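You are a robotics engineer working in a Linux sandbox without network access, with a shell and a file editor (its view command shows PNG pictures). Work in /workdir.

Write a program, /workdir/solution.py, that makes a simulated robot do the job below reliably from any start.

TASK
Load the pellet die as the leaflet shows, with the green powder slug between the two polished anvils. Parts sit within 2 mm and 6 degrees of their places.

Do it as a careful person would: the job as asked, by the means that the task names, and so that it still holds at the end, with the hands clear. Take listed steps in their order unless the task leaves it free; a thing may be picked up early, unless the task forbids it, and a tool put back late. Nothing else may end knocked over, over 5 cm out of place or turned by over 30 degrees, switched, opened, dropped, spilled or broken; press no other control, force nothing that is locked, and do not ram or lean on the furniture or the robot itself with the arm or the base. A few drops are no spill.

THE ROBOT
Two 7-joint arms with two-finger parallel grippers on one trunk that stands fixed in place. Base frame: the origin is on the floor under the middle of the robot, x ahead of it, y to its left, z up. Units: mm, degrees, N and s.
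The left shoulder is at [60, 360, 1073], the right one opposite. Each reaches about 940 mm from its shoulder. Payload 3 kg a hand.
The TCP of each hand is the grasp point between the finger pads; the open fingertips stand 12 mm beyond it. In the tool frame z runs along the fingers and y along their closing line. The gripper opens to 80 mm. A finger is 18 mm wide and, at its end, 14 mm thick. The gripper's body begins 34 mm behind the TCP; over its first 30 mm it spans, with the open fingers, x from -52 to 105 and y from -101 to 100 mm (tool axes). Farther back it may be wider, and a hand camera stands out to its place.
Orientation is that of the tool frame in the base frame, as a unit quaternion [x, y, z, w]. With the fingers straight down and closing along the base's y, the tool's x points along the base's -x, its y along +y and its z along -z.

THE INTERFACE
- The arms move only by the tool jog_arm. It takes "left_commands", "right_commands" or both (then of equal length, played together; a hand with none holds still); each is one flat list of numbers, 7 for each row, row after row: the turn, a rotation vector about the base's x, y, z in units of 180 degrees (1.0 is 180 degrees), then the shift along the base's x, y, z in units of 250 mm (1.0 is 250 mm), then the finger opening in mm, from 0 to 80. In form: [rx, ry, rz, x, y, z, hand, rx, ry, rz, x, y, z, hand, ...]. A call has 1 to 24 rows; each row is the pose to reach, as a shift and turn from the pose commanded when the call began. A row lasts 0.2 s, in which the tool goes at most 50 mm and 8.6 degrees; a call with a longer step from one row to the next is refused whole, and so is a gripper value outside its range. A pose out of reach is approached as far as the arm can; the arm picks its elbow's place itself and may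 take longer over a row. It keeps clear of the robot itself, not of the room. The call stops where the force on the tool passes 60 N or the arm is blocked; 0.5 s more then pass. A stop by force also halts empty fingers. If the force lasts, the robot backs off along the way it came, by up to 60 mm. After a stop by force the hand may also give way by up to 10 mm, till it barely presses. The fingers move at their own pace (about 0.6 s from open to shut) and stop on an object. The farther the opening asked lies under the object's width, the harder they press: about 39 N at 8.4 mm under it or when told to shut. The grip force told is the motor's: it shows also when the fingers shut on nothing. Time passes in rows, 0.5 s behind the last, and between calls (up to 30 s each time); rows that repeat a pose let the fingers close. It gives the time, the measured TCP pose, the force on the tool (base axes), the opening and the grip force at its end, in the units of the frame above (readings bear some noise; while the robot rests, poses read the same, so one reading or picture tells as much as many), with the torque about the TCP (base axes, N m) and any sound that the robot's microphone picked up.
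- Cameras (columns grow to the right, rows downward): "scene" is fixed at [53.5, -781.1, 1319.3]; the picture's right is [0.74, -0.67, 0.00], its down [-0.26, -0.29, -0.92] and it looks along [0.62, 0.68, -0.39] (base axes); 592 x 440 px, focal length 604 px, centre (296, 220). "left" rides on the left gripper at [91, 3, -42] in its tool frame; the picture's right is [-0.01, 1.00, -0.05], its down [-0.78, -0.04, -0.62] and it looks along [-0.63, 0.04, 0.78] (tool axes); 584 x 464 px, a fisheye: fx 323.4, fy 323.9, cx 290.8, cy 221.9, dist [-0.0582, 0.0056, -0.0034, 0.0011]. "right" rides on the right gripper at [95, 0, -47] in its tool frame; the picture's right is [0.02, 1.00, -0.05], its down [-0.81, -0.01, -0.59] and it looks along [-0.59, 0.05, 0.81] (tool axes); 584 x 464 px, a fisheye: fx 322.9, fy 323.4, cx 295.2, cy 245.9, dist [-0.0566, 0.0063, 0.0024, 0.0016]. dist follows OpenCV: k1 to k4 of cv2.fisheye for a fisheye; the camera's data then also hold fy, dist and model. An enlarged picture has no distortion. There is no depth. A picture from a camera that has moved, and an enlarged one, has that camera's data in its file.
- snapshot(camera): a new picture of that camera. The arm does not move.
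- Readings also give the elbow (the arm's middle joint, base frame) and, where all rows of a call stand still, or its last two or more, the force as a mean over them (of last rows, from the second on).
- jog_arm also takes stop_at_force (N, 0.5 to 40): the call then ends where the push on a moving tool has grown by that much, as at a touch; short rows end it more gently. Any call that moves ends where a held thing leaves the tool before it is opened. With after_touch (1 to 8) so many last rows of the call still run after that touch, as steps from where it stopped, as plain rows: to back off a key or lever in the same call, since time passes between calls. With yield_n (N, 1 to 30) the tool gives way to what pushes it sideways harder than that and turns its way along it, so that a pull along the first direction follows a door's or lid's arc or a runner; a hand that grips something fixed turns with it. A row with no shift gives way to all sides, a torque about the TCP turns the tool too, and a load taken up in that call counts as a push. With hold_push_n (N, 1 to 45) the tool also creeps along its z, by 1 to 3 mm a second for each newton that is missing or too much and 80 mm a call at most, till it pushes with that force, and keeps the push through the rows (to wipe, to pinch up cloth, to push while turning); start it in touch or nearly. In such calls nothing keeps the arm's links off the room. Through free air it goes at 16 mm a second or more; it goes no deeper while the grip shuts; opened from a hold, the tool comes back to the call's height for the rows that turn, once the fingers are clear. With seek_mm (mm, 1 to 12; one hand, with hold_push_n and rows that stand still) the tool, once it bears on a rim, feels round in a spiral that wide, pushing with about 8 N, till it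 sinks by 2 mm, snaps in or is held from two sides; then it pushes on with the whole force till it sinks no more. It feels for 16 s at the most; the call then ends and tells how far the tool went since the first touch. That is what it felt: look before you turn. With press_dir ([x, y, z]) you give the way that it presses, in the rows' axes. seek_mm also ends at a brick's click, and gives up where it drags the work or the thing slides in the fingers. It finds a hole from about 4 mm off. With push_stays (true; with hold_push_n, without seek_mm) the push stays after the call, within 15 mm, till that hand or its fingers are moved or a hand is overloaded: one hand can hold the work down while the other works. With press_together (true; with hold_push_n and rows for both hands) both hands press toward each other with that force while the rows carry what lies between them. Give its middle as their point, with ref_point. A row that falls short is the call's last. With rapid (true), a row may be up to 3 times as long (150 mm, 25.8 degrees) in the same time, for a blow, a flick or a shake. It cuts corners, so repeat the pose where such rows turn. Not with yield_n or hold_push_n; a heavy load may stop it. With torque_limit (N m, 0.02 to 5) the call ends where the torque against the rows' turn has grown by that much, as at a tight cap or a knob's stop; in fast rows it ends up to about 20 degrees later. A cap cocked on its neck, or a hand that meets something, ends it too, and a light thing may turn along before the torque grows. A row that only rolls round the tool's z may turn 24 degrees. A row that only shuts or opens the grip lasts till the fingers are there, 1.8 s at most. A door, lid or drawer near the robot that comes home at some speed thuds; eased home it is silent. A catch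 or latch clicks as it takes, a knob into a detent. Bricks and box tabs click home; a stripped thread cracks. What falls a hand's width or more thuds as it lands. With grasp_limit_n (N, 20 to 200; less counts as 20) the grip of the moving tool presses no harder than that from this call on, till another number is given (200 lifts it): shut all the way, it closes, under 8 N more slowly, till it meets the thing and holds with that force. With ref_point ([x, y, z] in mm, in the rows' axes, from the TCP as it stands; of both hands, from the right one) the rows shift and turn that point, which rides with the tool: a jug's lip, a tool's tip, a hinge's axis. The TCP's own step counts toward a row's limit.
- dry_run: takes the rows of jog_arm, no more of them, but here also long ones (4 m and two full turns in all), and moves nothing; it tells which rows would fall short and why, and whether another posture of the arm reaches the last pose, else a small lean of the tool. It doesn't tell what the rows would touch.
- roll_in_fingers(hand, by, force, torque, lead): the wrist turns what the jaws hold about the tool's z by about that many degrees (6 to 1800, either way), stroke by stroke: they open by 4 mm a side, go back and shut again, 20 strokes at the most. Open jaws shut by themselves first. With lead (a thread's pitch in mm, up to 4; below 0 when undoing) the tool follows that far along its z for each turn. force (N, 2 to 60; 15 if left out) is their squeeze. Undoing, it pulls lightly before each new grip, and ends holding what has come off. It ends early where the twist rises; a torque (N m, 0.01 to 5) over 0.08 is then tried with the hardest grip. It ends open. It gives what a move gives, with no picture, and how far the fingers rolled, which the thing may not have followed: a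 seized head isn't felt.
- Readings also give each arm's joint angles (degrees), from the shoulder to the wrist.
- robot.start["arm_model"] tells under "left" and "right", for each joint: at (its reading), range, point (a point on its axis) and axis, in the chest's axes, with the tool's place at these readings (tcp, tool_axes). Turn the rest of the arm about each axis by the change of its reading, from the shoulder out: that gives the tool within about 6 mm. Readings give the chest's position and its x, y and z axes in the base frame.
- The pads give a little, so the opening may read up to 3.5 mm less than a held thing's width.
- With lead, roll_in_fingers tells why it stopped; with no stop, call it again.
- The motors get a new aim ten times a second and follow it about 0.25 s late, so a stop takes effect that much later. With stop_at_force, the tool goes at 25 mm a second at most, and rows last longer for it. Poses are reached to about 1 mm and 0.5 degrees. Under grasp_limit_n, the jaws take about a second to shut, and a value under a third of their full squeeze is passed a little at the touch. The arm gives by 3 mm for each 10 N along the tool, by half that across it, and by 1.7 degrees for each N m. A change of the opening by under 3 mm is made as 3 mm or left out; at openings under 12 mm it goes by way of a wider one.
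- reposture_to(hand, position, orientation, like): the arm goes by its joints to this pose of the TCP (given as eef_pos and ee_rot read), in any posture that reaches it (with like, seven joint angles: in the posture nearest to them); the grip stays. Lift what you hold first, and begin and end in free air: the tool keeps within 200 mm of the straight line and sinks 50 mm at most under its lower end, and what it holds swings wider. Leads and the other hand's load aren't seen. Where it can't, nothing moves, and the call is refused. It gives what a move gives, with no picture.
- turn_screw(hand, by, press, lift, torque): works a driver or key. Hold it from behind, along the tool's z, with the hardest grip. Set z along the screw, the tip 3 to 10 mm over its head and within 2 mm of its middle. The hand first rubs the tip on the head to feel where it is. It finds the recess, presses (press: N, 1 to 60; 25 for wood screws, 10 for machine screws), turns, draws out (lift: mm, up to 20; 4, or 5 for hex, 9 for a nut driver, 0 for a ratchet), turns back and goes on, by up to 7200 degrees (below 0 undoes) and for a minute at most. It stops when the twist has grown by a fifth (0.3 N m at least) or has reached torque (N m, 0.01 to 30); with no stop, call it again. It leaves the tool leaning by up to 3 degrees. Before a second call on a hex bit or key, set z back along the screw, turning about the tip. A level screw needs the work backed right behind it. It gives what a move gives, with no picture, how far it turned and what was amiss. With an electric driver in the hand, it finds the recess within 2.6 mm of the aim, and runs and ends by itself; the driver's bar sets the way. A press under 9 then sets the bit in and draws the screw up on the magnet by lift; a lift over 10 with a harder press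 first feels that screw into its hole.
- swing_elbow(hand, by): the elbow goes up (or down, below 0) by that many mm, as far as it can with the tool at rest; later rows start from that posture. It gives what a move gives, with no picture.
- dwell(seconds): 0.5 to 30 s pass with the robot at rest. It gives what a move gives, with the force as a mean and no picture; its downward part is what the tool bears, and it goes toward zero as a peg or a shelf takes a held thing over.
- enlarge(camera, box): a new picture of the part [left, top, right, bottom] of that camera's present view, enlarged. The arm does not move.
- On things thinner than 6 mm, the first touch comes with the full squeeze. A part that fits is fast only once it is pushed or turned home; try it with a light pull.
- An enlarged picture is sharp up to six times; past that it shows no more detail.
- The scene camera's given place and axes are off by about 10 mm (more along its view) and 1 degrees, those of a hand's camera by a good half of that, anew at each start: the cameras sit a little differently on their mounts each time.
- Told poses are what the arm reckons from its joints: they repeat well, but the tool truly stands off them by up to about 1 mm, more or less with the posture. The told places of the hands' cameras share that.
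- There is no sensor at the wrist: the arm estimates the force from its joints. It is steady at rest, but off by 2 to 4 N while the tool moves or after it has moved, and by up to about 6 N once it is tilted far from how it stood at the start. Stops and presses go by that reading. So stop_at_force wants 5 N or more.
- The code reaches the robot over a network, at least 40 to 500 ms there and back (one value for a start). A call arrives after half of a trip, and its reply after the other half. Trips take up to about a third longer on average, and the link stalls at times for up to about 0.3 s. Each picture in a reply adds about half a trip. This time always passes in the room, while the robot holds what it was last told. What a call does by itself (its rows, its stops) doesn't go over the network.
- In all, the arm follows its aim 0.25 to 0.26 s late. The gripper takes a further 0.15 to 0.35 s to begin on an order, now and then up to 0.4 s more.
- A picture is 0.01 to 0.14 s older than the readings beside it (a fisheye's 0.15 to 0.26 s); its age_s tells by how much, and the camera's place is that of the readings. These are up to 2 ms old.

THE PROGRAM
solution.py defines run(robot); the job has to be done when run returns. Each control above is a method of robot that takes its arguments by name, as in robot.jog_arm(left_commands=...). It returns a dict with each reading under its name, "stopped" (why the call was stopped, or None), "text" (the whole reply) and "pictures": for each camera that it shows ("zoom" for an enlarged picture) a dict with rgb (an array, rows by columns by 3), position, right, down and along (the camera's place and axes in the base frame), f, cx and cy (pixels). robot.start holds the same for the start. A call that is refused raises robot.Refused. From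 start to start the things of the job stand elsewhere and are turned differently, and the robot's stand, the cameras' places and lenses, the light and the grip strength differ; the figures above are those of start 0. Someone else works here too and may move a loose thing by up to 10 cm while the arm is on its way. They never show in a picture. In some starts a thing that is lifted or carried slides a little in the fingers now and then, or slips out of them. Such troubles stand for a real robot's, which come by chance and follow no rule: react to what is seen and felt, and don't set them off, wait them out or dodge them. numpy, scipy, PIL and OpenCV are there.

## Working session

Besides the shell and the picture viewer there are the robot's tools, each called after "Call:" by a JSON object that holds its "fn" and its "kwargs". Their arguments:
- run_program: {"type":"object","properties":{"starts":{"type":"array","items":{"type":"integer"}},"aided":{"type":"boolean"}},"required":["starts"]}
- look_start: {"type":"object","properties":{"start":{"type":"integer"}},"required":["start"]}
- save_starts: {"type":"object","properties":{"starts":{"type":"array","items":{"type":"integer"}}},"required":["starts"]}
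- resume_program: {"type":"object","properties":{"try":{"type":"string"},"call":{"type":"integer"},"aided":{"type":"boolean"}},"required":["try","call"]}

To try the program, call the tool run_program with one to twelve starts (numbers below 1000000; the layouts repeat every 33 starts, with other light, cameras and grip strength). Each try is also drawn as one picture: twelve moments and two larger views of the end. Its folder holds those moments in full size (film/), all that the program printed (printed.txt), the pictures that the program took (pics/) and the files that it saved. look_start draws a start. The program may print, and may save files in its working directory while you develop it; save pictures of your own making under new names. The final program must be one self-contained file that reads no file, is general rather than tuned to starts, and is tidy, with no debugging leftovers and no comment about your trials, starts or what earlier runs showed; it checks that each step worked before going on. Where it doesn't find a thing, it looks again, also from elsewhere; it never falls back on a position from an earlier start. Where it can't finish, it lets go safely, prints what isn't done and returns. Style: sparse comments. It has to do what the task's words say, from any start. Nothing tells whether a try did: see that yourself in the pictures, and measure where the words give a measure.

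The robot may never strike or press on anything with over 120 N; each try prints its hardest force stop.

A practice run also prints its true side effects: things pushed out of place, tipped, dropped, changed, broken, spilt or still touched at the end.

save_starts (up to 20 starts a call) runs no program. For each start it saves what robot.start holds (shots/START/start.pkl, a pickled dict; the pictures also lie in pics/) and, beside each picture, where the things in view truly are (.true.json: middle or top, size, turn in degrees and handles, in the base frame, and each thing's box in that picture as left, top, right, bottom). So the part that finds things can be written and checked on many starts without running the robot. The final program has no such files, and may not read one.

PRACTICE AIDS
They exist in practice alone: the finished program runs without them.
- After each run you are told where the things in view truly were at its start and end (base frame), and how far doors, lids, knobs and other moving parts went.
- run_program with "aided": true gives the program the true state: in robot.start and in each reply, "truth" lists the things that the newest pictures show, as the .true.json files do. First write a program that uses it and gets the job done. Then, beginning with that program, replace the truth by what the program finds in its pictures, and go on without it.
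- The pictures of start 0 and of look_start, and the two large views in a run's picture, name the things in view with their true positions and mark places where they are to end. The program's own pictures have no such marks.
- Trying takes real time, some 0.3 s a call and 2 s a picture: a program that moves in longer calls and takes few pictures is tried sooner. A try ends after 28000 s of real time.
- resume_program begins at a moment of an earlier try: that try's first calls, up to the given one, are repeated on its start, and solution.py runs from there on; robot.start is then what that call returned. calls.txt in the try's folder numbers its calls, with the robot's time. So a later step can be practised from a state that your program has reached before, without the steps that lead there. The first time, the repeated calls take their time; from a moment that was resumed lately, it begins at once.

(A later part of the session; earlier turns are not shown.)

```bash
cd /workdir && ls dev dev/src && wc -l dev/src/*.py && cat dev/build.py && cat dev/src/a_head.py
```

```text
dev:
arm.py
base.py
build.py
cam.py
ed.py
exp10.py
exp11.py
exp12.py
exp13.py
exp2.py
exp3.py
exp4.py
exp5.py
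exp6.py
exp7.py
exp8.py
exp9.py
lib.py
lifts.py
m1.png
m2.png
m3.png
mont.py
off.py
plan_t.py
ref.pkl
ref2.pkl
see.py
shapes.py
shapes_.py
show.py
src
src_v1
sum.py
t1.py
t10.py
t11.py
t2.py
t3.py
t4.py
t5.py
t6.py
t7.py
t8.py
t9.py
tab.py
truth.py
vis.py
x1.py
x2.py
x_cyc.py
x_post.py
x_soft.py
x_tip.py
x_wedge.py

dev/src:
a_head.py
b_vision.py
c_arm.py
d_bench.py
e_job.py
shim.py
  150 dev/src/a_head.py
  216 dev/src/b_vision.py
  215 dev/src/c_arm.py
  276 dev/src/d_bench.py
  604 dev/src/e_job.py
   40 dev/src/shim.py
 1501 total
import sys,re,glob
src=''.join(open(f).read() for f in sorted(glob.glob('/workdir/dev/src/?_*.py')))
dbg=re.sub(r'(?m)^(\s*)#D ',r'\1',src)+open('/workdir/dev/src/shim.py').read()
open('/workdir/dev/lib.py','w').write(dbg)
if sys.argv[1:2]==['final']: out=re.sub(r'(?m)^ *#D .*\n','',src)
else: out=dbg+''.join(open(f).read() for f in sys.argv[1:])
compile(out,'solution.py','exec'); open('/workdir/solution.py','w').write(out); print(out.count('\n'),'lines')
"""Loads the pellet die: large ring, anvil, barrel, slug, anvil, plunger, small ring.

A hand pose is [x, y, z, yaw, lean, roll]: yaw is the bearing of the camera's side and lean raises
that side. A part pose is the middle of its underside and its tilts about the base's x and y.
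"""
import contextlib
import functools
import itertools
from collections import namedtuple

import cv2
import numpy as np
from scipy.optimize import least_squares
from scipy.spatial.transform import Rotation

UP = np.array([0., 0., 1.])
RISE = np.array([0., 0., 1., 0., 0., 0.])


def pin(radius, height, chamfer):
    return [(0, 0), (radius - chamfer, 0), (radius, chamfer), (radius, height - chamfer),
            (radius - chamfer, height), (0, height)]


def ring(inner, outer):
    return [(inner + 1.4, 0), (outer - 1.5, 0), (outer, 1.45), (outer, 3.55),
            (outer - 1.5, 5), (inner + 1.4, 5), (inner, 3.6), (inner, 1.4)]


# Outlines as (radius, height) at nominal size; their common scale is measured.
PROFILES = {
    'foot': [(0, 0), (39, 0), (40, 1), (40, 19), (39, 20), (17, 20), (17, 25.4), (16.5, 26), (17, 26.5),
             (17, 30.5), (16.5, 31), (11.15, 31), (10.2, 30.1), (10.2, 26.9), (11.1, 26), (0, 26)],
    'small ring': ring(10.25, 17),
    'slug': pin(9.6, 12, .8),
    'barrel': [(17.5, 0), (24.6, 0), (25, .4), (25, 6), (24.6, 6.4), (25, 6.8), (25, 47.5), (24.5, 48),
               (11.4, 48), (10.25, 46.8), (10.25, 6), (17.5, 6)],
    'large ring': ring(17.25, 24),
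    'plunger': pin(9.95, 50, 1.2),
    'anvil': pin(9.95, 16, .85),
}
RADIUS = {name: max(r for r, _ in profile) for name, profile in PROFILES.items()}
HEIGHT = {name: max(z for _, z in profile) for name, profile in PROFILES.items()}
COLOUR = {'small ring': 'red', 'slug': 'green', 'large ring': 'dark'}
RINGS = ('large ring', 'small ring')
RING_WALL = 6.75
WALL_OPENING = 3
# From this tilt on, one side of the large ring stands clear of its post.
TIPPED = 4.5

# Heights of the part's underside over the foot's: when looked at, at first touch, when let go and
# when seated. tips is the height of the fingertips over the part's underside.
Step = namedtuple('Step', 'name hover entry release seat tips')
STEPS = (
    Step('large ring', 58, 31, 28.8, 20, 1.6),
    Step('anvil', 56, 31, 26.3, 25.9, 7),
    Step('barrel', 92, 42, 24.4, 24.2, 28),
    Step('slug', 96, 72.2, 68.7, 41.4, 4.8),
    Step('anvil', 96, 72.2, 66, 53.2, 7.6),
    Step('plunger', 100, 72.2, 69, 68.7, 30),
    Step('small ring', 136, 118.7, 84, 72.3, .6),
)

BENCH_GUESS = 850
BOARD_SIZE = np.array([300., 150.])
BOARD_THICKNESS = 10
PEDESTAL_HEIGHT = 8
POST_HEIGHT = 12
LEAFLET_DEPTH = 193
LEAFLET_TOP = np.array([186., 0., 265.])

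# Straight edges of one shut finger, in tool axes.
FINGER_EDGES = np.array([
    [(8.48, 9.54, 10.9), (8.92, 9.38, -5.5)], [(9.2, 8.06, -5.84), (-9.2, 8.06, -5.84)],
    [(8.82, 14.24, 9.19), (8.65, 14.42, -5.31)], [(8.78, 15.59, -5.63), (10.43, 25.41, -22.85)],
    [(-9.2, 8.06, -5.84), (-10.41, 17.18, -21.75)], [(7.03, -.09, 11.09), (6.32, 14.05, 11.69)],
    [(-8.72, 0, -5.36), (-8.92, 9.38, -5.5)], [(8.72, 0, -5.36), (8.92, 9.38, -5.5)]])
# Boxes (low corner, high corner) in tool axes, mirrored in y.
FINGER_BOXES = np.array([
    [(-9, 0, 4), (9, 16, 12)], [(-9, 0, -6), (9, 19, 4)], [(-10.5, 0, -34), (10.5, 26.5, -6)]])
HAND_BOXES = np.array([
    [(-32, -104, -100), (32, 104, -34)], [(-53, -18, -87), (-30, 18, -43)],
    [(70, -24, -66), (112, 24, -23)], [(30, -14, -112), (95, 14, -50)],
    [(-46, -46, -160), (46, 46, -100)], [(0, -85, -145), (85, 85, -110)]], float)
# The wrist's boxes have their x toward the shoulder.
WRIST_BOXES = np.array([[(-52, -55, -265), (150, 55, -150)], [(35, -125, -265), (260, 125, -155)]], float)
WRIST_BACK, WRIST_ASIDE, ARM_LENGTH = 207, 88, 719
LEANS = (0, -8, 10, -15, 18, 25, 32)


class Setback(Exception):
    """A step went wrong in a way that a new look and a new try may mend."""


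def unit(vectors):
    return vectors / np.maximum(np.linalg.norm(vectors, axis=-1, keepdims=True), 1e-9)


def heading(degrees):
    angle = np.radians(degrees)
    return np.stack([np.cos(angle), np.sin(angle), 0 * angle], -1)


def bearing(vectors):
    return np.degrees(np.arctan2(vectors[..., 1], vectors[..., 0]))


def apart(points, other):
    return np.linalg.norm(points[..., :2] - other[..., :2], axis=-1)


def wrapped(degrees, period=360):
    return (degrees + period / 2) % period - period / 2


def circle(radius, height, count):
    return radius * heading(np.arange(count) * 360 / count) + height * UP


def grid(spans, step):
    axes = [step * np.arange(-int(span / step), int(span / step) + 1) for span in spans]
    return np.stack(np.meshgrid(*axes, indexing='ij'), -1).reshape(-1, len(spans))


def corners(box):
    return np.array(list(itertools.product(*np.transpose(box))))


def orientation(poses):
    angles = np.asarray(poses)[..., 3:] * [1, -1, 1] + [0, 0, 180]
    turns = Rotation.from_euler('ZYX', angles.reshape(-1, 3), degrees=True)
    return turns.as_matrix().reshape(angles.shape + (3,))


def attitude(pose):
    return cv2.Rodrigues(np.radians([pose[3], pose[4], 0.]))[0]


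def upright(position):
    return np.r_[position[:3], 0., 0.]


def tilt(pose):
    return np.hypot(pose[3], pose[4])


def downhill(pose):
    return unit(np.array([pose[4], -pose[3], 0.]))
```

```bash
cd /workdir && cat dev/src/b_vision.py
```

```text
class View:
    """A picture without distortion, with its camera's place in the base frame."""

    def __init__(self, rgb, eye, axes, focal, centre):
        self.rgb, self.eye, self.axes, self.focal, self.centre = rgb, eye, axes, focal, centre
        self.clear = np.zeros(rgb.shape[:2], np.uint8)
        self.clear[4:-4, 4:-4] = 1
        self.tensors = {}

    def project(self, points):
        local = (points - self.eye) @ self.axes
        return self.centre + self.focal * local[..., :2] / np.maximum(local[..., 2:], 1)

    def pixel_size(self, point):
        return (point[:3] - self.eye) @ self.axes[:, 2] / self.focal

    def hide(self, points):
        cv2.fillConvexPoly(self.clear, cv2.convexHull(self.project(points).astype(np.int32)), 0)

    @staticmethod
    def sample(image, pixels):
        table = np.clip(pixels, -9, 9999).astype(np.float32).reshape(-1, pixels.shape[-2], 2)
        return cv2.remap(image, table, None, cv2.INTER_LINEAR).reshape(pixels.shape[:-1] + image.shape[2:])

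    def colours(self):
        smooth = cv2.GaussianBlur(self.rgb, (0, 0), 1).astype(np.float32)
        grey, log = smooth.mean(2), np.log(smooth + 4)
        lit = (self.clear > 0) & (grey >= np.percentile(grey[self.clear > 0], 30))
        red, yellow = (d - np.median(d[lit]) for d in (log[..., 0] - log[..., 1], log[..., 1] - log[..., 2]))
        bright = grey > .4 * np.percentile(grey[lit], 85)
        wood = bright & (red + yellow > .17) & (red > .02) & (red < .28) & (yellow > red - .03) & (yellow < .7)
        masks = {'wood': wood, 'red': (red > .35) & (red > yellow), 'green': (red < -.25) & (red + yellow < .4),
                 'dark': ~bright & (abs(red) < .25), 'steel': (red + yellow < .17) & (abs(red) < .25)}
        return dict({name: mask.astype(np.float32) for name, mask in masks.items()}, grey=grey, log=log)

    def normals(self, points, tangents):
        pixels = self.project(points)
        return pixels, unit(self.project(points + .1 * tangents) - pixels)[..., ::-1] * [-1, 1]

    def edges(self, pixels, normals, blur):
        """The contrast across and along the expected edges."""
        if blur not in self.tensors:
            smooth = cv2.GaussianBlur(self.rgb.astype(np.float32), (0, 0), blur)
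            gx, gy = (cv2.Sobel(smooth, cv2.CV_32F, a, 1 - a, scale=blur / 8) for a in (1, 0))
            total = np.ones((1, 3), np.float32)
            self.tensors[blur] = cv2.merge([cv2.transform(p, total) for p in (gx * gx, gx * gy, gy * gy)])
        xx, xy, yy = np.moveaxis(self.sample(self.tensors[blur], pixels), -1, 0)
        nx, ny = np.moveaxis(normals.astype(np.float32), -1, 0)
        across = nx * nx * xx + 2 * nx * ny * xy + ny * ny * yy
        return np.sqrt(abs(across)), np.sqrt(abs(xx + yy - across))

    def match(self, points, tangents, shifts, blur):
        """For each shift of the points, their summed edge evidence and how many of them are in sight."""
        normals, sums = self.normals(points, tangents)[1], []
        for part in np.array_split(shifts, len(shifts) // 2000 + 1):
            pixels = self.project(points + part[:, None])
            across, along = self.edges(pixels, normals, blur)
            edge, seen = np.maximum(across - 1.5 * along, 0), self.sample(self.clear, pixels)
            sums.append([(seen * edge / (edge + 4)).sum(1), seen.sum(1)])
        return np.concatenate(sums, 1)

    def snap(self, points, tangents, reach):
        """Which points are in sight, which have an edge within reach (pixels), and those edges."""
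        pixels, normals = self.normals(points, tangents)
        steps = np.arange(-np.ceil(reach) - 1, np.ceil(reach) + 2)
        across, along = self.edges(pixels[:, None] + steps[:, None] * normals[:, None], normals[:, None], 1)
        mid = across[:, 1:-1]
        peaks = (mid >= across[:, :-2]) & (mid > across[:, 2:]) & (mid > 2) & (mid > 2 * along[:, 1:-1])
        best = (peaks * np.sqrt(mid) * np.exp(-(steps[1:-1] / reach) ** 2)).argmax(1)
        before, peak, after = (across[np.arange(len(best)), best + i] for i in range(3))
        offset = steps[best + 1] + .5 * (before - after) / np.minimum(before - 2 * peak + after, -1e-6)
        seen = self.sample(self.clear, pixels) > 0
        found = seen & peaks.any(1)
        return seen, found, (pixels + offset[:, None] * normals)[found], normals[found]


def mounted(picture, mount):
    """The camera's eye and axes, corrected by the mount's shift and turn."""
    axes = Rotation.from_matrix(np.stack([picture[key] for key in ('right', 'down', 'along')], 1)).as_matrix()
    return picture['position'] + axes @ mount[:3], axes @ cv2.Rodrigues(np.radians(mount[3:]))[0]


def fisheye(lens, rays):
    radial = np.hypot(rays[..., 0], rays[..., 1]) + 1e-9
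    angle = np.arctan2(radial, rays[..., 2])
    bent = angle * np.polyval([*lens['dist'][::-1], 1], angle * angle) / radial
    return rays[..., :2] * bent[..., None] * [lens['f'], lens['fy']] + [lens['cx'], lens['cy']]


def best_fit(fits):
    return max(fits, key=lambda fit: fit[1])


@functools.lru_cache(None)
def section(layers):
    """The filled half section of a stack, in tenths of a millimetre."""
    image = np.zeros((1400, 500), np.uint8)
    for name, height in layers:
        polygon = np.round((np.array(PROFILES[name]) + [0, height + 5]) * 160).astype(np.int32)
        cv2.fillPoly(image, [polygon], 1, shift=4)
    return cv2.erode(image, np.ones((3, 3), np.uint8))


class Shape:
    """A stack of (name, height) layers; those before `first` only hide the others."""

    def __init__(self, layers, scale, first=0):
        self.layers, self.scale, self.first = tuple(layers), scale, first

    def outline(self, view, pose, spacing):
        """Points and tangents of the edges that the view can see, in the shape's own axes."""
        eye = (view.eye - pose[:3]) @ attitude(pose) / self.scale
        points, tangents = [], []
        for name, height in self.layers[self.first:]:
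            profile = PROFILES[name]
            for (r, z), (next_r, next_z) in zip(profile, profile[1:] + profile[:1]):
                if r > 0:
                    points.append(circle(r, height + z, int(2 * np.pi * r / spacing)))
                    tangents.append(np.cross(UP, points[-1]) / r)
                if 0 < r == next_r and next_z - z > 3:
                    for side in np.degrees(np.arccos(r / max(r, np.hypot(*eye[:2])))) * np.array([-1, 1]):
                        levels = height + np.arange(z + 1, next_z - .9, spacing / 2)
                        points.append(r * heading(bearing(eye) + side) + levels[:, None] * UP)
                        tangents.append(np.tile(UP, (len(levels), 1)))
        points, tangents = np.concatenate(points), np.concatenate(tangents)
        rays = points[:, None] + np.r_[.3:3:.3, 3:20, 20:130:3][:, None] * unit(eye - points)[:, None]
        column = np.clip(np.round(np.hypot(rays[..., 0], rays[..., 1]) * 10), 0, 499).astype(int)
        row = np.clip(np.round((rays[..., 2] + 5) * 10), 0, 1399).astype(int)
        free = ~section(self.layers)[row, column].any(1)
        free[0] |= not free.any()
        return points[free] * self.scale, tangents[free]

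    def search(self, views, pose, shifts, blur, spacing=3):
        """The best of the shifted poses and its score from 0 to 1."""
        turn, sums, count = attitude(pose), 0, 0
        for view in views:
            points, tangents = self.outline(view, pose, spacing)
            sums = sums + view.match(points @ turn.T + pose[:3], tangents @ turn.T, shifts, blur)
            count += len(points)
        scores = sums[0] / np.maximum(sums[1], .4 * count)
        return pose + np.r_[shifts[scores.argmax()], 0, 0], scores.max()

    def fit(self, views, pose, rise=.6, tip=.01, stretch=1e-5, reaches=(3, 2, 1.5)):
        """The refined pose and the share of the outline that has an edge.

        rise, tip and stretch tell how far the height, the tilt and the scale may well be off.
        """
        prior, slack = np.r_[pose, 1.], np.array([20, 20, rise, tip, tip, stretch])
        state, share = prior.copy(), 0
        for reach in reaches:
            turn, matches, seen_count = attitude(state), [], 0
            for view in views:
                points, tangents = self.outline(view, state, 1.2)
                seen, found, edge, normals = view.snap(state[5] * points @ turn.T + state[:3],
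                                                       tangents @ turn.T, reach)
                matches.append((view, points[found], edge, normals))
                seen_count += max(seen.sum(), .3 * len(seen))
            count = sum(len(match[1]) for match in matches)
            share = count / seen_count
            if count < 12:
                return pose, 0

            def errors(x):
                turned = attitude(x).T * x[5]
                gaps = np.concatenate([((v.project(p @ turned + x[:3]) - e) * n).sum(1) for v, p, e, n in matches])
                soft = np.sign(gaps) * np.sqrt(np.log1p((4 * gaps / reach) ** 2))
                return np.r_[soft * np.sqrt(12 / count), (x - prior) / slack]
            state = state + least_squares(lambda d: errors(state + d), np.zeros(6), method='lm', max_nfev=80).x
        if stretch > 1e-3:
            self.scale *= state[5]
        return state[:5], share

    def locate(self, view, pose, span, rise=.6):
        """Finds the shape in one view, within span of the pose and at about its height."""
        pixel = view.pixel_size(pose)
        coarse, _ = self.search([view], pose, grid((span, span, 0), 3 * pixel), 2.5)
        ray = unit(coarse[:3] - view.eye)
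        depths = grid((2.5 * rise / abs(ray[2]),), 5 * pixel) * ray
        fine, _ = self.search([view], coarse, (grid((9 * pixel, 9 * pixel, 0), pixel)[:, None] + depths).reshape(-1, 3), 1)
        return self.fit([view], fine, rise)

    def silhouette_scores(self, view, poses, margin):
        """How well a ring at each pose has its colour inside its outline and another one outside."""
        name = self.layers[-1][0]
        profile = np.array(PROFILES[name]) * self.scale
        turns = Rotation.from_rotvec(np.c_[poses[:, 3:], 0 * poses[:, 0]], degrees=True).as_matrix()
        eyes = (view.eye - poses[:, None, :3]) @ turns
        radial = np.tile(circle(1, 0, 30), (2, 1))
        toward = np.stack(np.broadcast_arrays((eyes * radial).sum(-1), eyes[..., 2]), -1) - profile.mean(0)
        normals = unit(toward[..., ::-1]) * np.repeat([[1, -1], [-1, 1]], 30, 0)
        rim = profile[(normals @ profile.T).argmax(-1)] + margin * np.array([-normals, normals])
        points = (rim[..., :1] * radial + rim[..., 1:] * UP) @ turns.swapaxes(1, 2) + poses[:, None, :3]
        pixels = view.project(points)
        shades = view.sample(view.colours['log'], pixels)
        step = np.linalg.norm(shades[0] - shades[1], axis=-1)
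        inside, outside = view.sample(view.colours[COLOUR[name]], pixels)
        seen = view.sample(view.clear, pixels).all(0) & (unit(eyes)[..., 2] > .17)
        return (seen * inside * (1 - outside / 2) * step / (step + .2)).sum(1) / np.maximum(seen.sum(1), 40)

    def locate_ring(self, view, pose, span, rise):
        """Finds a ring that may lie or hang askew, by breeding the best of many guesses."""
        chance, basis, ray = np.random.default_rng(0), np.eye(5), pose[:3] - view.eye
        basis[2, :3] = ray / ray[2]
        bounds = np.array([span, span, rise, 36, 36])
        offsets = chance.uniform(-1, 1, (8000, 5)) * bounds
        for margin in (3, 3, 2.5, 2, 1.6, 1.3, 1, .8, .6, .5, .4, .3, .3):
            scores = self.silhouette_scores(view, upright(pose) + offsets @ basis, margin)
            best = offsets[np.argsort(scores - .001 * tilt(offsets.T))[-40:]]
            mixes = best[chance.integers(40, size=(3, 500))]
            jitter = chance.normal(0, .15 * margin, (500, 5)) * [1, 1, 2, 4, 4]
            offsets = np.clip(mixes[0] + .5 * (mixes[1] - mixes[2]) + jitter, -bounds, bounds)
        guesses = upright(pose) + best[-10:].mean(0) @ basis, self.locate(view, upright(pose), span, 1.5)[0]
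        return best_fit(self.fit([view], guess, 3, 10, reaches=(2.5, 2)) for guess in guesses)
```

```bash
cd /workdir && cat dev/src/c_arm.py dev/src/d_bench.py
```

```text
class Arm:
    def __init__(self, robot, side):
        self.robot, self.side, self.readings = robot, side, dict(robot.start)
        self.mount, self.calibrated = np.zeros(6), False
        self.opening = round(self.width)
        self.pose = np.array([0, 0, 0, 180., 0, 0])
        self.pose = self.measured()
        self.lens = robot.start['pictures'].get(side) or robot.snapshot(camera=side)['pictures'][side]
        self.lens_pose = self.pose.copy()

        model = robot.start['arm_model'][side]
        self.shoulder = np.add(model['point'][0], robot.start['chest position'])
        twist = (bearing(np.array(model['tool_axes'][0])) - bearing(np.subtract(model['tcp'], model['point'][0]))) % 360
        ends = twist + np.sign(model['axis'][6][2]) * (np.array(model['range'][6]) - model['at'][6])
        self.twists = np.arange(ends.min() + 12, ends.max() - 11, 8)
        self.rest = np.r_[self.shoulder + [300, 40 * np.sign(self.shoulder[1]), 130], 180, 0, 0]

    @property
    def width(self):
        return self.readings[self.side + '_grip_width']

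    @property
    def squeeze(self):
        return self.readings[self.side + '_finger_force']

    @property
    def joints(self):
        return self.readings[self.side + '_joint angles']

    def measured(self):
        angles = Rotation.from_quat(self.readings[self.side + '_ee_rot']).as_euler('ZYX', degrees=True)
        angles = self.pose[3:] + wrapped(angles * [1, -1, 1] - [0, 0, 180] - self.pose[3:])
        return np.r_[self.readings[self.side + '_eef_pos'], angles]

    def from_tool(self, points):
        pose = self.measured()
        return pose[:3] + np.asarray(points) @ orientation(pose).T

    def follow(self, poses, opening=None, **limits):
        """Plays the poses as rows and returns why they were stopped, if they were."""
        if opening is not None:
            self.opening = int(np.clip(round(opening), 0, 80))
        for start in range(0, len(poses), 24):
            part = np.array(poses[start:start + 24])
            turns = Rotation.from_matrix(orientation(part) @ orientation(self.pose).T).as_rotvec() / np.pi
            rows = np.c_[turns, (part[:, :3] - self.pose[:3]) / 250, np.full(len(part), self.opening)]
            reply = self.robot.jog_arm(**{self.side + '_commands': rows.ravel().tolist()}, **limits)
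            self.readings.update(reply)
            self.pose = part[len(part) // 2]
            reached, why = self.measured(), reply['stopped']
            if not why and 'out of reach' in reply['text'] and abs(reached - part[-1]).max() > 2:
                why = 'out of reach'
            self.pose = reached if why or 'seek_mm' in limits else part[-1]
            if why:
                #D say('STOP', why, reached, 'aim', part[-1], reply[self.side + '_ft_force'], self.width, self.squeeze, np.array(self.joints))
                return why
        return None

    def move(self, pose, speed=40, opening=None, rest=0, **limits):
        return self.follow([*path([self.pose, pose], speed)] + [pose] * rest, opening, **limits)

    def grip(self, opening, gently=False):
        self.follow([self.pose] * (6 if gently else 3), opening, grasp_limit_n=20 if gently else 200)

    def unwind(self):
        """Brings an elbow that has drifted aside back up; for use in free air only."""
        if abs(self.joints[2]) > 25:
            #D say('unwind', np.array(self.joints))
            like = [*self.robot.start[self.side + '_joint angles'][:3], self.joints[3], 0, *self.joints[5:]]
            turn = Rotation.from_matrix(orientation(self.pose)).as_quat()
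            with contextlib.suppress(self.robot.Refused):
                self.readings.update(self.robot.reposture_to(
                    hand=self.side, position=self.pose[:3].tolist(), orientation=turn.tolist(), like=like))
                self.pose = self.measured()
            #D say('unwound', np.array(self.joints))

    def settle(self, pose, speed=15):
        """Goes to a pose in free air and takes out what the arm is off by."""
        for _ in range(3):
            if self.move(pose, speed, rest=1):
                continue
            miss = self.measured() - pose
            off = abs(miss) > .7
            if not off.any():
                return
            #D say('settle miss', miss)
            if abs(miss).max() > 12:
                break
            self.pose = pose + off * np.r_[np.round(miss[:3]), miss[3:]]
        if abs(self.measured() - pose).max() > 1.5:
            self.pose = self.measured()
            raise Setback('the hand did not get to its place')

    def camera(self, poses):
        """Where the camera's eye and axes would be at these poses."""
        eye, axes = mounted(self.lens, self.mount)
        turn = orientation(poses) @ orientation(self.lens_pose).T
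        return poses[..., :3] + turn @ (eye - self.lens_pose[:3]), turn @ axes

    def enlarge(self, point, radius):
        eye, axes = self.camera(self.measured())
        rows, columns = self.lens['rgb'].shape[:2]
        half = min(self.lens['f'] * np.arctan(radius / np.linalg.norm(point - eye)), rows / 2 - 1)
        x, y = np.clip(fisheye(self.lens, (point - eye) @ axes), half, [columns - half, rows - half])
        reply = self.robot.enlarge(camera=self.side, box=[int(v) for v in (x - half, y - half, x + half, y + half)])
        self.readings.update(reply)
        picture = reply['pictures']['zoom']
        centre = np.array([picture['cx'], picture['cy']]) - .5
        return View(picture['rgb'], *mounted(picture, self.mount), picture['f'], centre), picture

    def hide_hand(self, view):
        for box, side in itertools.product(FINGER_BOXES, (-1, 1)):
            view.hide(self.from_tool((corners(box) + [0, self.width / 2, 0]) * [1, side, 1]))
        view.hide(self.from_tool(corners([(-32, -104, -36), (18, 104, -34)])))
        #D record(self, view)
        return view

    def zoom(self, point, radius):
        return self.hide_hand(self.enlarge(point[:3], radius)[0])

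    def top_view(self, size=900, focal=290):
        """The whole fisheye picture, redrawn as if the camera looked straight down."""
        reply = self.robot.snapshot(camera=self.side)
        self.readings.update(reply)
        picture = reply['pictures'][self.side]
        eye, axes = mounted(picture, self.mount)
        down = np.diag([1., -1., -1.])
        rays = np.dstack([*np.meshgrid(*[np.arange(size) - size / 2] * 2), np.full((size, size), focal)])
        rays = rays @ down @ axes
        pixels = fisheye(picture, rays) - .5
        view = View(View.sample(picture['rgb'], pixels), eye, down, focal, np.full(2, size / 2))
        inside = (pixels > 3).all(2) & (pixels < np.array(picture['rgb'].shape[1::-1]) - 4).all(2)
        view.clear &= inside & (unit(rays)[..., 2] > .6)
        return self.hide_hand(view)

    def finger_edges(self):
        starts, spans = FINGER_EDGES[:, :1], FINGER_EDGES[:, 1:] - FINGER_EDGES[:, :1]
        points = (starts + np.linspace(.12, .88, 12)[:, None] * spans).reshape(-1, 3) + [0, self.width / 2, 0]
        tangents = np.repeat(unit(spans[:, 0]), 12, 0)
        points, tangents = (np.r_[half, half * [1, -1, 1]] for half in (points, tangents))
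        return self.from_tool(points), tangents @ orientation(self.measured()).T

    def calibrate(self):
        """Finds how the camera really sits on the hand from pictures of the fingers."""
        self.mount = np.zeros(6)
        self.grip(24)
        view, _ = self.enlarge(self.from_tool([0, 0, -6]), 70)
        points, tangents = self.finger_edges()
        for spans, step, blur in (((20, 20, 27), 1.5, 3), ((2, 2, 5), .4, 1.5)):
            shifts = self.mount[:3] + grid(spans, step)
            self.mount[:3] = shifts[view.match(points[::2], tangents[::2], -shifts @ view.axes.T, blur)[0].argmax()]
        shots = [(*self.enlarge(self.from_tool([0, 0, -5]), 38), points, tangents)]
        self.grip(80)
        shots += [(*self.enlarge(self.from_tool([3, y, -4]), 22), *self.finger_edges()) for y in (-51, 51)]

        def errors(mount):
            gaps = []
            for (view, picture, points, _), (_, found, edge, normals) in zip(shots, snaps):
                view.eye, view.axes = mounted(picture, mount)
                gaps.append(((view.project(points[found]) - edge) * normals).sum(1))
            return np.r_[np.concatenate(gaps), mount[3:]]
        for reach in (14, 8, 4, 2.5, 2.5):
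            snaps = [view.snap(points, tangents, reach) for view, _, points, tangents in shots]
            self.mount = least_squares(errors, self.mount, loss='cauchy', f_scale=reach / 4).x
            close = abs(errors(self.mount)) < 1
        self.calibrated = close.sum() > .45 * sum(snap[0].sum() for snap in snaps)
        #D say('mount', self.side, self.mount, close.sum() / sum(snap[0].sum() for snap in snaps))

    def spare_reach(self, poses):
        """How much farther the arm could stretch; negative where a pose is out of reach."""
        along = orientation(poses)[..., 2]
        span = poses[..., :3] - WRIST_BACK * along - self.shoulder
        axial = (span * along).sum(-1)
        radial = np.linalg.norm(span - axial[..., None] * along, axis=-1)
        twist = poses[..., 3] - bearing(poses[..., :3] - self.shoulder)
        turnable = (twist > self.twists[0] - 6) & (twist < self.twists[-1] + 6)
        return np.where(turnable, ARM_LENGTH - np.hypot(axial, radial - WRIST_ASIDE), -1)

    def clearance(self, poses, opening, obstacles):
        """At each pose, the least gap between the hand and the obstacles (x, y, z, radius)."""
        turns = orientation(poses)
        along = turns[..., 2]
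        sideways = unit(np.cross(along, self.shoulder - poses[:, :3]))
        wrist = np.stack([np.cross(sideways, along), sideways, along], -1)
        offsets = (obstacles[:, :3] - poses[:, None, :3]).astype(np.float32)
        gaps = np.inf
        for axes, boxes in ((turns, np.r_[FINGER_BOXES + [0, opening / 2, 0], HAND_BOXES]), (wrist, WRIST_BOXES)):
            x, y, z = np.ascontiguousarray(np.moveaxis(offsets @ axes.astype(np.float32), -1, 0))
            for low, high in boxes.astype(np.float32):
                outside = sum((v - np.clip(v, a, b)) ** 2 for v, a, b in zip((x, abs(y), z), low, high))
                gaps = np.minimum(gaps, outside)
        return (np.sqrt(gaps) - obstacles[:, 3]).min(1, initial=99)


def path(waypoints, speed):
    """Poses along the waypoints, at most speed (mm) and 8 degrees apart."""
    poses = []
    for start, end in zip(waypoints, waypoints[1:]):
        count = np.ceil(max(np.linalg.norm(end[:3] - start[:3]) / speed, np.linalg.norm(end[3:] - start[3:]) / 8))
        poses.extend(np.linspace(start, end, int(count) + 1)[1:])
    return np.array(poses or waypoints[-1:])


class Grip(namedtuple('Grip', 'lean tips width aside')):
    """A way to hold a part: the fingers' lowest corner is `tips` over its underside, `aside` of its axis."""

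    def pose(self, part_pose, yaw):
        yaw = np.asarray(yaw, float)
        cos, sin = np.cos(np.radians(self.lean)), np.sin(np.radians(self.lean))
        pad = np.clip(-self.lean / (8 if self.tips > 3 else 3), -5, 5)
        held = part_pose[:3] + (self.aside * heading(yaw - 90) + 2.5 * UP) @ attitude(part_pose).T
        tcp = held - (pad * cos + 9 * sin) * heading(yaw) + (self.tips - 2.5 + 12 * cos + 8.5 * abs(sin)) * UP
        return np.concatenate([tcp, np.stack([yaw, 0 * yaw + self.lean, 0 * yaw], -1)], -1)


# The ways in which a ring that has fallen is looked for: level, then tilted toward all sides.
SLANTS = np.pad(np.r_[circle(0, 0, 1), circle(12, 0, 6), circle(23, 0, 10)][:, :2], [(0, 0), (3, 0)])


class Part:
    def __init__(self, name, pose):
        self.name, self.pose, self.origin, self.misses = name, pose, pose[:3], 0


def column(pose, radius, height):
    """An upright cylinder as obstacle points."""
    rims = [circle(radius, z, int(radius) + 4) for z in np.arange(height, 0, -14)]
    points = np.concatenate(rims + [circle(radius / 2, height, 4)]) @ attitude(pose).T + pose[:3]
    return np.c_[points, np.full(len(points), 2.)]


def easel():
    """Points of the leaflet's easel from a front corner: x toward its back, y along it."""
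    slope = np.linspace(0, 1, 41)[:, None] * LEAFLET_TOP
    panel = [slope[i % 2::2] + [0, y, 0] for i, y in enumerate((15, 30, 50, 75, 100, 130, 160))]
    strut = np.linspace([LEAFLET_DEPTH, 60, 0], .7 * LEAFLET_TOP + [0, 60, 0], 12)
    return np.concatenate([slope, *panel, strut, (strut + [0, 60, 0]) / 2])


def wood_maps(views, cells):
    pixels = [view.project(cells) for view in views]
    seen = np.array([view.sample(view.clear, p) > 0 for view, p in zip(views, pixels)])
    return np.array([view.sample(view.colours['wood'], p) for view, p in zip(views, pixels)]) * seen, seen


def peaks(cells, scores, count, spacing):
    found, scores = [], scores.copy()
    for _ in range(count):
        found.append(cells[scores.argmax()])
        scores[apart(cells, found[-1]) < spacing] = -1
    return found


class Bench:
    """What has been seen of the things on the bench."""

    def __init__(self):
        self.level, self.scale = BENCH_GUESS, 1.
        self.board = self.board_axes = self.board_size = self.die = None
        self.layers = [('foot', 0)]
        self.parts, self.posts, self.doubts = [], {}, []
        self.leaflet = np.zeros((0, 4))

    def shape(self, name):
        return Shape(self.layers if name == 'foot' else [(name, 0)], self.scale)

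    def on_board(self, points, inset=0):
        return (abs((points[..., :3] - self.board) @ self.board_axes)[..., :2] < self.board_size / 2 - inset).all(-1)

    def around_board(self, margin, step):
        """Cells on the board and on the bench around it, each at the height of its surface."""
        cells = grid((*self.board_size / 2 + margin, 0), step) @ self.board_axes.T + self.board
        cells[~self.on_board(cells), 2] = self.level
        return cells

    def post(self, name):
        return self.board + self.board_axes @ self.posts[name]

    def on_post(self, points):
        return sum(apart(points, self.post(name)) < RADIUS[name] for name in self.posts) > 0

    def on_die(self, points):
        return apart(points, self.die) < RADIUS['foot'] * self.scale

    def surface(self, points):
        rise = BOARD_THICKNESS * self.on_board(points) + PEDESTAL_HEIGHT * self.on_post(points)
        return self.level + rise + STEPS[0].seat * self.scale * self.on_die(points)

    def free_spots(self, name):
        radius = RADIUS[name] * self.scale
        cells = self.around_board(-radius - 5, 4)
        room = apart(cells[:, None], self.obstacles()).min(1) - radius
        roomy = room >= min(7, room.max())
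        return [upright(cell) for cell in np.unique(peaks(cells[roomy], room[roomy], 8, 25), axis=0)]

    def may_be_back(self, direction):
        """The robot stands at the bench's front or at its end, and then either side may be the back."""
        return self.board @ direction > -350

    def fence(self):
        """Stands for the equipment behind the board."""
        points = np.zeros((0, 3))
        things = [part.pose for part in self.parts] + [self.die] * (self.die is not None)
        for outward in filter(self.may_be_back, np.outer([-1, 1], self.board_axes[:, 1])):
            distance = max([135] + [(pose[:3] - self.board) @ outward + 85 for pose in things])
            wall = grid((360, 0, 20), 20) @ self.board_axes.T
            points = np.r_[points, wall + self.board + distance * outward + 55 * UP]
        return np.c_[points, np.full(len(points), 7.)]

    def obstacles(self, handled=None, die=True):
        """Points (x, y, z, radius) of all things but the handled part and its post."""
        if self.board is None:
            return self.leaflet
        k, clouds = self.scale, [self.leaflet, self.fence()]
        things = [(part.name, part.pose) for part in self.parts if part is not handled]
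        if die and self.die is not None:
            things += [(name, upright(self.die[:3] + z * k * UP)) for name, z in self.layers]
        clouds += [column(pose, RADIUS[name] * k, HEIGHT[name] * k) for name, pose in things]
        for name in self.posts:
            if not (handled and handled.name == name and self.on_post(handled.pose)):
                clouds.append(column(upright(self.post(name)), RADIUS[name] * .95, POST_HEIGHT - 1))
        return np.concatenate(clouds)

    def find_board(self, views, known_size=False):
        step = 2
        cells = grid((450, 600, 0), step).reshape(451, 601, 3) + [620, 0, self.level + BOARD_THICKNESS]
        wood, seen = wood_maps(views, cells)
        mask = (wood.sum(0) > .7 * seen.sum(0)).astype(np.uint8)
        mask = cv2.morphologyEx(mask, cv2.MORPH_OPEN, np.ones((3, 3), np.uint8))
        mask = cv2.morphologyEx(mask, cv2.MORPH_CLOSE, np.ones((5, 5), np.uint8))
        best, most = None, .2
        for contour in cv2.findContours(mask, cv2.RETR_EXTERNAL, cv2.CHAIN_APPROX_SIMPLE)[0]:
            sides = np.sort(cv2.minAreaRect(contour)[1])[::-1] * step
            likeness = cv2.contourArea(contour) * step ** 2 / np.maximum(sides, BOARD_SIZE).prod()
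            if likeness > most:
                best, most = contour, likeness
        if best is None:
            return False
        inside = cells[cv2.drawContours(np.zeros_like(mask), [best], 0, 1, cv2.FILLED) > 0]
        rim = cells[tuple(cv2.convexHull(best)[:, 0, ::-1].T)]
        sides = np.roll(rim, 1, 0) - rim
        angles = np.arange(0, 90, .5)
        yaw = angles[(np.linalg.norm(sides, axis=1) * np.exp(-wrapped(bearing(sides) - angles[:, None], 90) ** 2 / 8)).sum(1).argmax()]
        if np.ptp(inside @ heading(yaw)) < np.ptp(inside @ heading(yaw + 90)):
            yaw += 90
        if self.board_axes is not None and heading(yaw) @ self.board_axes[:, 0] < 0:
            yaw += 180
        axes = np.stack([heading(yaw), heading(yaw + 90), UP], 1)
        low, high = np.percentile(inside @ axes, [1.5, 98.5], axis=0)
        size = (high - low)[:2] / .97
        #D say('board', axes @ (low + high) / 2, yaw, size, most, board_truth())
        if known_size and abs(size - self.board_size).max() > 10:
            return False
        self.board, self.board_axes, self.board_size = axes @ (low + high) / 2, axes, size
        return True

    def find_level(self, views):
        """The height at which the views agree best on where the wood is."""
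        cells = grid((200, 120, 0), 2).reshape(201, 121, 3) @ self.board_axes.T + self.board

        def disagreement(rise):
            wood, seen = wood_maps(views, cells + rise * UP)
            return wood.std(0)[seen.all(0)].sum() / (1 + wood.mean(0)[seen.all(0)].sum())
        self.level += min(range(-40, 41, 2), key=disagreement)

    def colour_share(self, name, views, positions, pose=np.zeros(5)):
        top = [r for r, z in PROFILES[name] if z == HEIGHT[name]]
        face = circle(32, 20, 8) if name == 'foot' else circle(np.mean(top), HEIGHT[name], 8)
        right = seen = 0
        for view in views:
            pixels = view.project(positions[:, None] + face @ attitude(pose).T * self.scale)
            clear = view.sample(view.clear, pixels)
            right = right + (clear * view.sample(view.colours[COLOUR.get(name, 'steel')], pixels)).sum(1)
            seen = seen + clear.sum(1)
        return right / np.maximum(seen, 3)

    def likely_poses(self, name, views, cells, slant):
        """The poses at which the views show a rim of the part's size and colour."""
        rim = circle(RADIUS[name] - .4, max(z for r, z in PROFILES[name] if r == RADIUS[name]), 20) * self.scale
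        turn, middle = attitude(slant).T, cells.mean(0)
        edges, seen = sum(view.match(rim @ turn + middle, unit(np.cross(UP, rim)) @ turn, cells - middle, 1.5)
                          for view in views)
        scores = edges / (seen + 8)
        best = np.argsort(scores)[-3000:]
        scores = scores[best] * (.3 + self.colour_share(name, views, cells[best], slant))
        return [upright(cell) + slant for cell in peaks(cells[best], scores, 2 if slant.any() else 8, 6)]

    def weigh(self, name, views, pose, rise):
        """The best fit near the pose and how well the views bear it out."""
        shape = self.shape(name)
        pose, score = shape.search(views, pose, grid((4, 4, rise), 1), 1)
        score *= .3 + .7 * self.colour_share(name, views, pose[None, :3], pose)[0]
        return score * .8 ** sum(apart(pose, doubt) < 6 for doubt in self.doubts), pose

    def find(self, name, views, cells, rise, slants=SLANTS[:1]):
        poses = [pose for slant in slants for pose in self.likely_poses(name, views, cells, slant)]
        fits = [self.weigh(name, views, pose, rise) for pose in poses]
        #D say('find', name, np.sort([f[0] for f in fits])[::-1][:4] * 100, err(name, max(fits, key=lambda fit: fit[0])[1], self.scale))
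        return max(fits, key=lambda fit: fit[0])

    def find_foot(self, views):
        """Finds the bare foot, whose scale is not known yet."""
        cells, fits = self.around_board(230, 3), []
        cells = cells[~self.on_board(cells, -25)]
        for self.scale in np.arange(.9, 1.12, .04):
            fits.append((*self.find('foot', views, cells, 5), self.scale))
        score, die, self.scale = max(fits, key=lambda fit: fit[0])
        if score > .2:
            self.die = die
        return score > .2

    def find_die(self, views):
        score, die = self.weigh('foot', views, self.die, 1)
        #D say('weigh die', score, err('foot', die, self.scale))
        if score < .3:
            cells = self.around_board(300, 2)
            score, die = self.find('foot', views, cells[apart(cells, self.die) < 140], 2)
        if score > .2:
            self.die = np.r_[die[:2], self.die[2:]]
        return score > .2

    def find_parts(self, views):
        """Confirms the loose parts where they were and searches for those that are not there."""
        wanted = [step.name for step in STEPS[len(self.layers) - 1:]]
        known, self.parts = self.parts, []
        for part in known:
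            score, pose = self.weigh(part.name, views, part.pose, 1)
            #D say('weigh', part.name, score, err(part.name, pose, self.scale))
            if score > .3:
                part.pose = np.r_[pose[:2], part.pose[2:]]
                self.parts.append(part)
                wanted.remove(part.name)
        for name in sorted(wanted, key=list(PROFILES).index):
            self.find_part(name, views)

    def find_part(self, name, views):
        cells, is_ring = self.around_board(220, 2), name in RINGS
        for other, pose in [('foot', self.die)] * (not is_ring) + [(part.name, part.pose) for part in self.parts]:
            cells = cells[apart(cells, pose) / self.scale > RADIUS[other] + RADIUS[name] - (12 if is_ring else 3)]
        cells[:, 2] = self.surface(cells) + is_ring * PEDESTAL_HEIGHT / 2
        slants = [SLANTS[:1], SLANTS[1:]] if name in self.posts else [SLANTS[:1]]
        for area, slant in itertools.product((self.on_board(cells, -5), ~self.on_board(cells)), slants):
            score, pose = self.find(name, views, cells[area], 6 if is_ring else 2, slant)
            if score > .3:
                if is_ring and name not in self.posts:
                    self.posts[name] = (pose[:3] - self.board) @ self.board_axes * [1, 1, 0]
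                if not tilt(pose):
                    pose[2] = self.surface(pose)
                return self.parts.append(Part(name, pose))

    def find_on_shaft(self, step, view):
        """Finds a ring anywhere between the top of its shaft and its seat."""
        shape = self.shape(step.name)
        heights = np.arange(step.entry - 4, step.seat, -9) * self.scale
        return best_fit(shape.locate_ring(view, upright(self.die[:3] + z * UP), 12, 7) for z in heights)

    def find_leaflet(self, views):
        """Fits the end of the leaflet's easel that is next to the die, by its bright edges."""
        outward = self.board_axes[:, 0] * np.sign((self.die[:3] - self.board) @ self.board_axes[:, 0])
        run = np.linspace(.06, .94, 8)[:, None]
        edges = np.concatenate([run * [LEAFLET_DEPTH, 0, 0], run * LEAFLET_TOP * .45, run * [0, 70, 0],
                                run[::2] * [0, 40, 0] + [LEAFLET_DEPTH, 0, 0]]) + 2 * UP
        inward = np.repeat([[0, 1, 0], [0, 1, 0], [.6, 0, .8], [-1, 0, 0]], [8, 8, 8, 4], 0)

        def search(yaws, side, cells, gap):
            fits = []
            for yaw in yaws:
                axes, sums, count = np.stack([heading(yaw + 90 * side), heading(yaw), UP]), 0, 0
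                for view in views:
                    pixels = [view.project(cells[:, None] + (edges + way * inward) @ axes) for way in (gap, -gap)]
                    inner, outer = (view.sample(view.colours['grey'], p) for p in pixels)
                    seen = view.sample(view.clear, pixels[0]) * view.sample(view.clear, pixels[1])
                    sums = sums + (seen * np.clip(5 * (inner - outer) / (inner + outer + 20), -.3, 1)).sum(1)
                    count = count + seen.sum(1)
                scores = sums / (count + 15)
                fits.append((scores.max(), yaw, side, cells[scores.argmax()], axes))
            return max(fits, key=lambda fit: fit[0])
        cells = grid((120, 220, 0), 5) @ self.board_axes.T + self.die[:3] + 150 * outward
        sides = [side for side in (-1, 1) if self.may_be_back(heading(bearing(outward) + 90 * side))]
        rough = [search(bearing(outward) + np.arange(-27, 28, 3), side, cells, 5) for side in sides]
        fine = [search(yaw + np.arange(-3, 3.1, .5), side, corner + grid((7, 7, 0), 1), 2)
                for _, yaw, side, corner, _ in rough]
        best = max(fit[0] for fit in fine)
        #D for f in fine: say('leaflet', f[0], f[3] + np.array([96.5, 210, 0]) @ f[4], bearing(f[4][1]), leaflet_truth())
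        if best > .3:
            points = np.concatenate([easel() @ axes + corner for score, _, _, corner, axes in fine if score > .8 * best])
            self.leaflet = np.c_[points, np.full(len(points), 7.)]
            #D for v in views: v.rec['marks'].append(v.project(points))
        return best > .3
```

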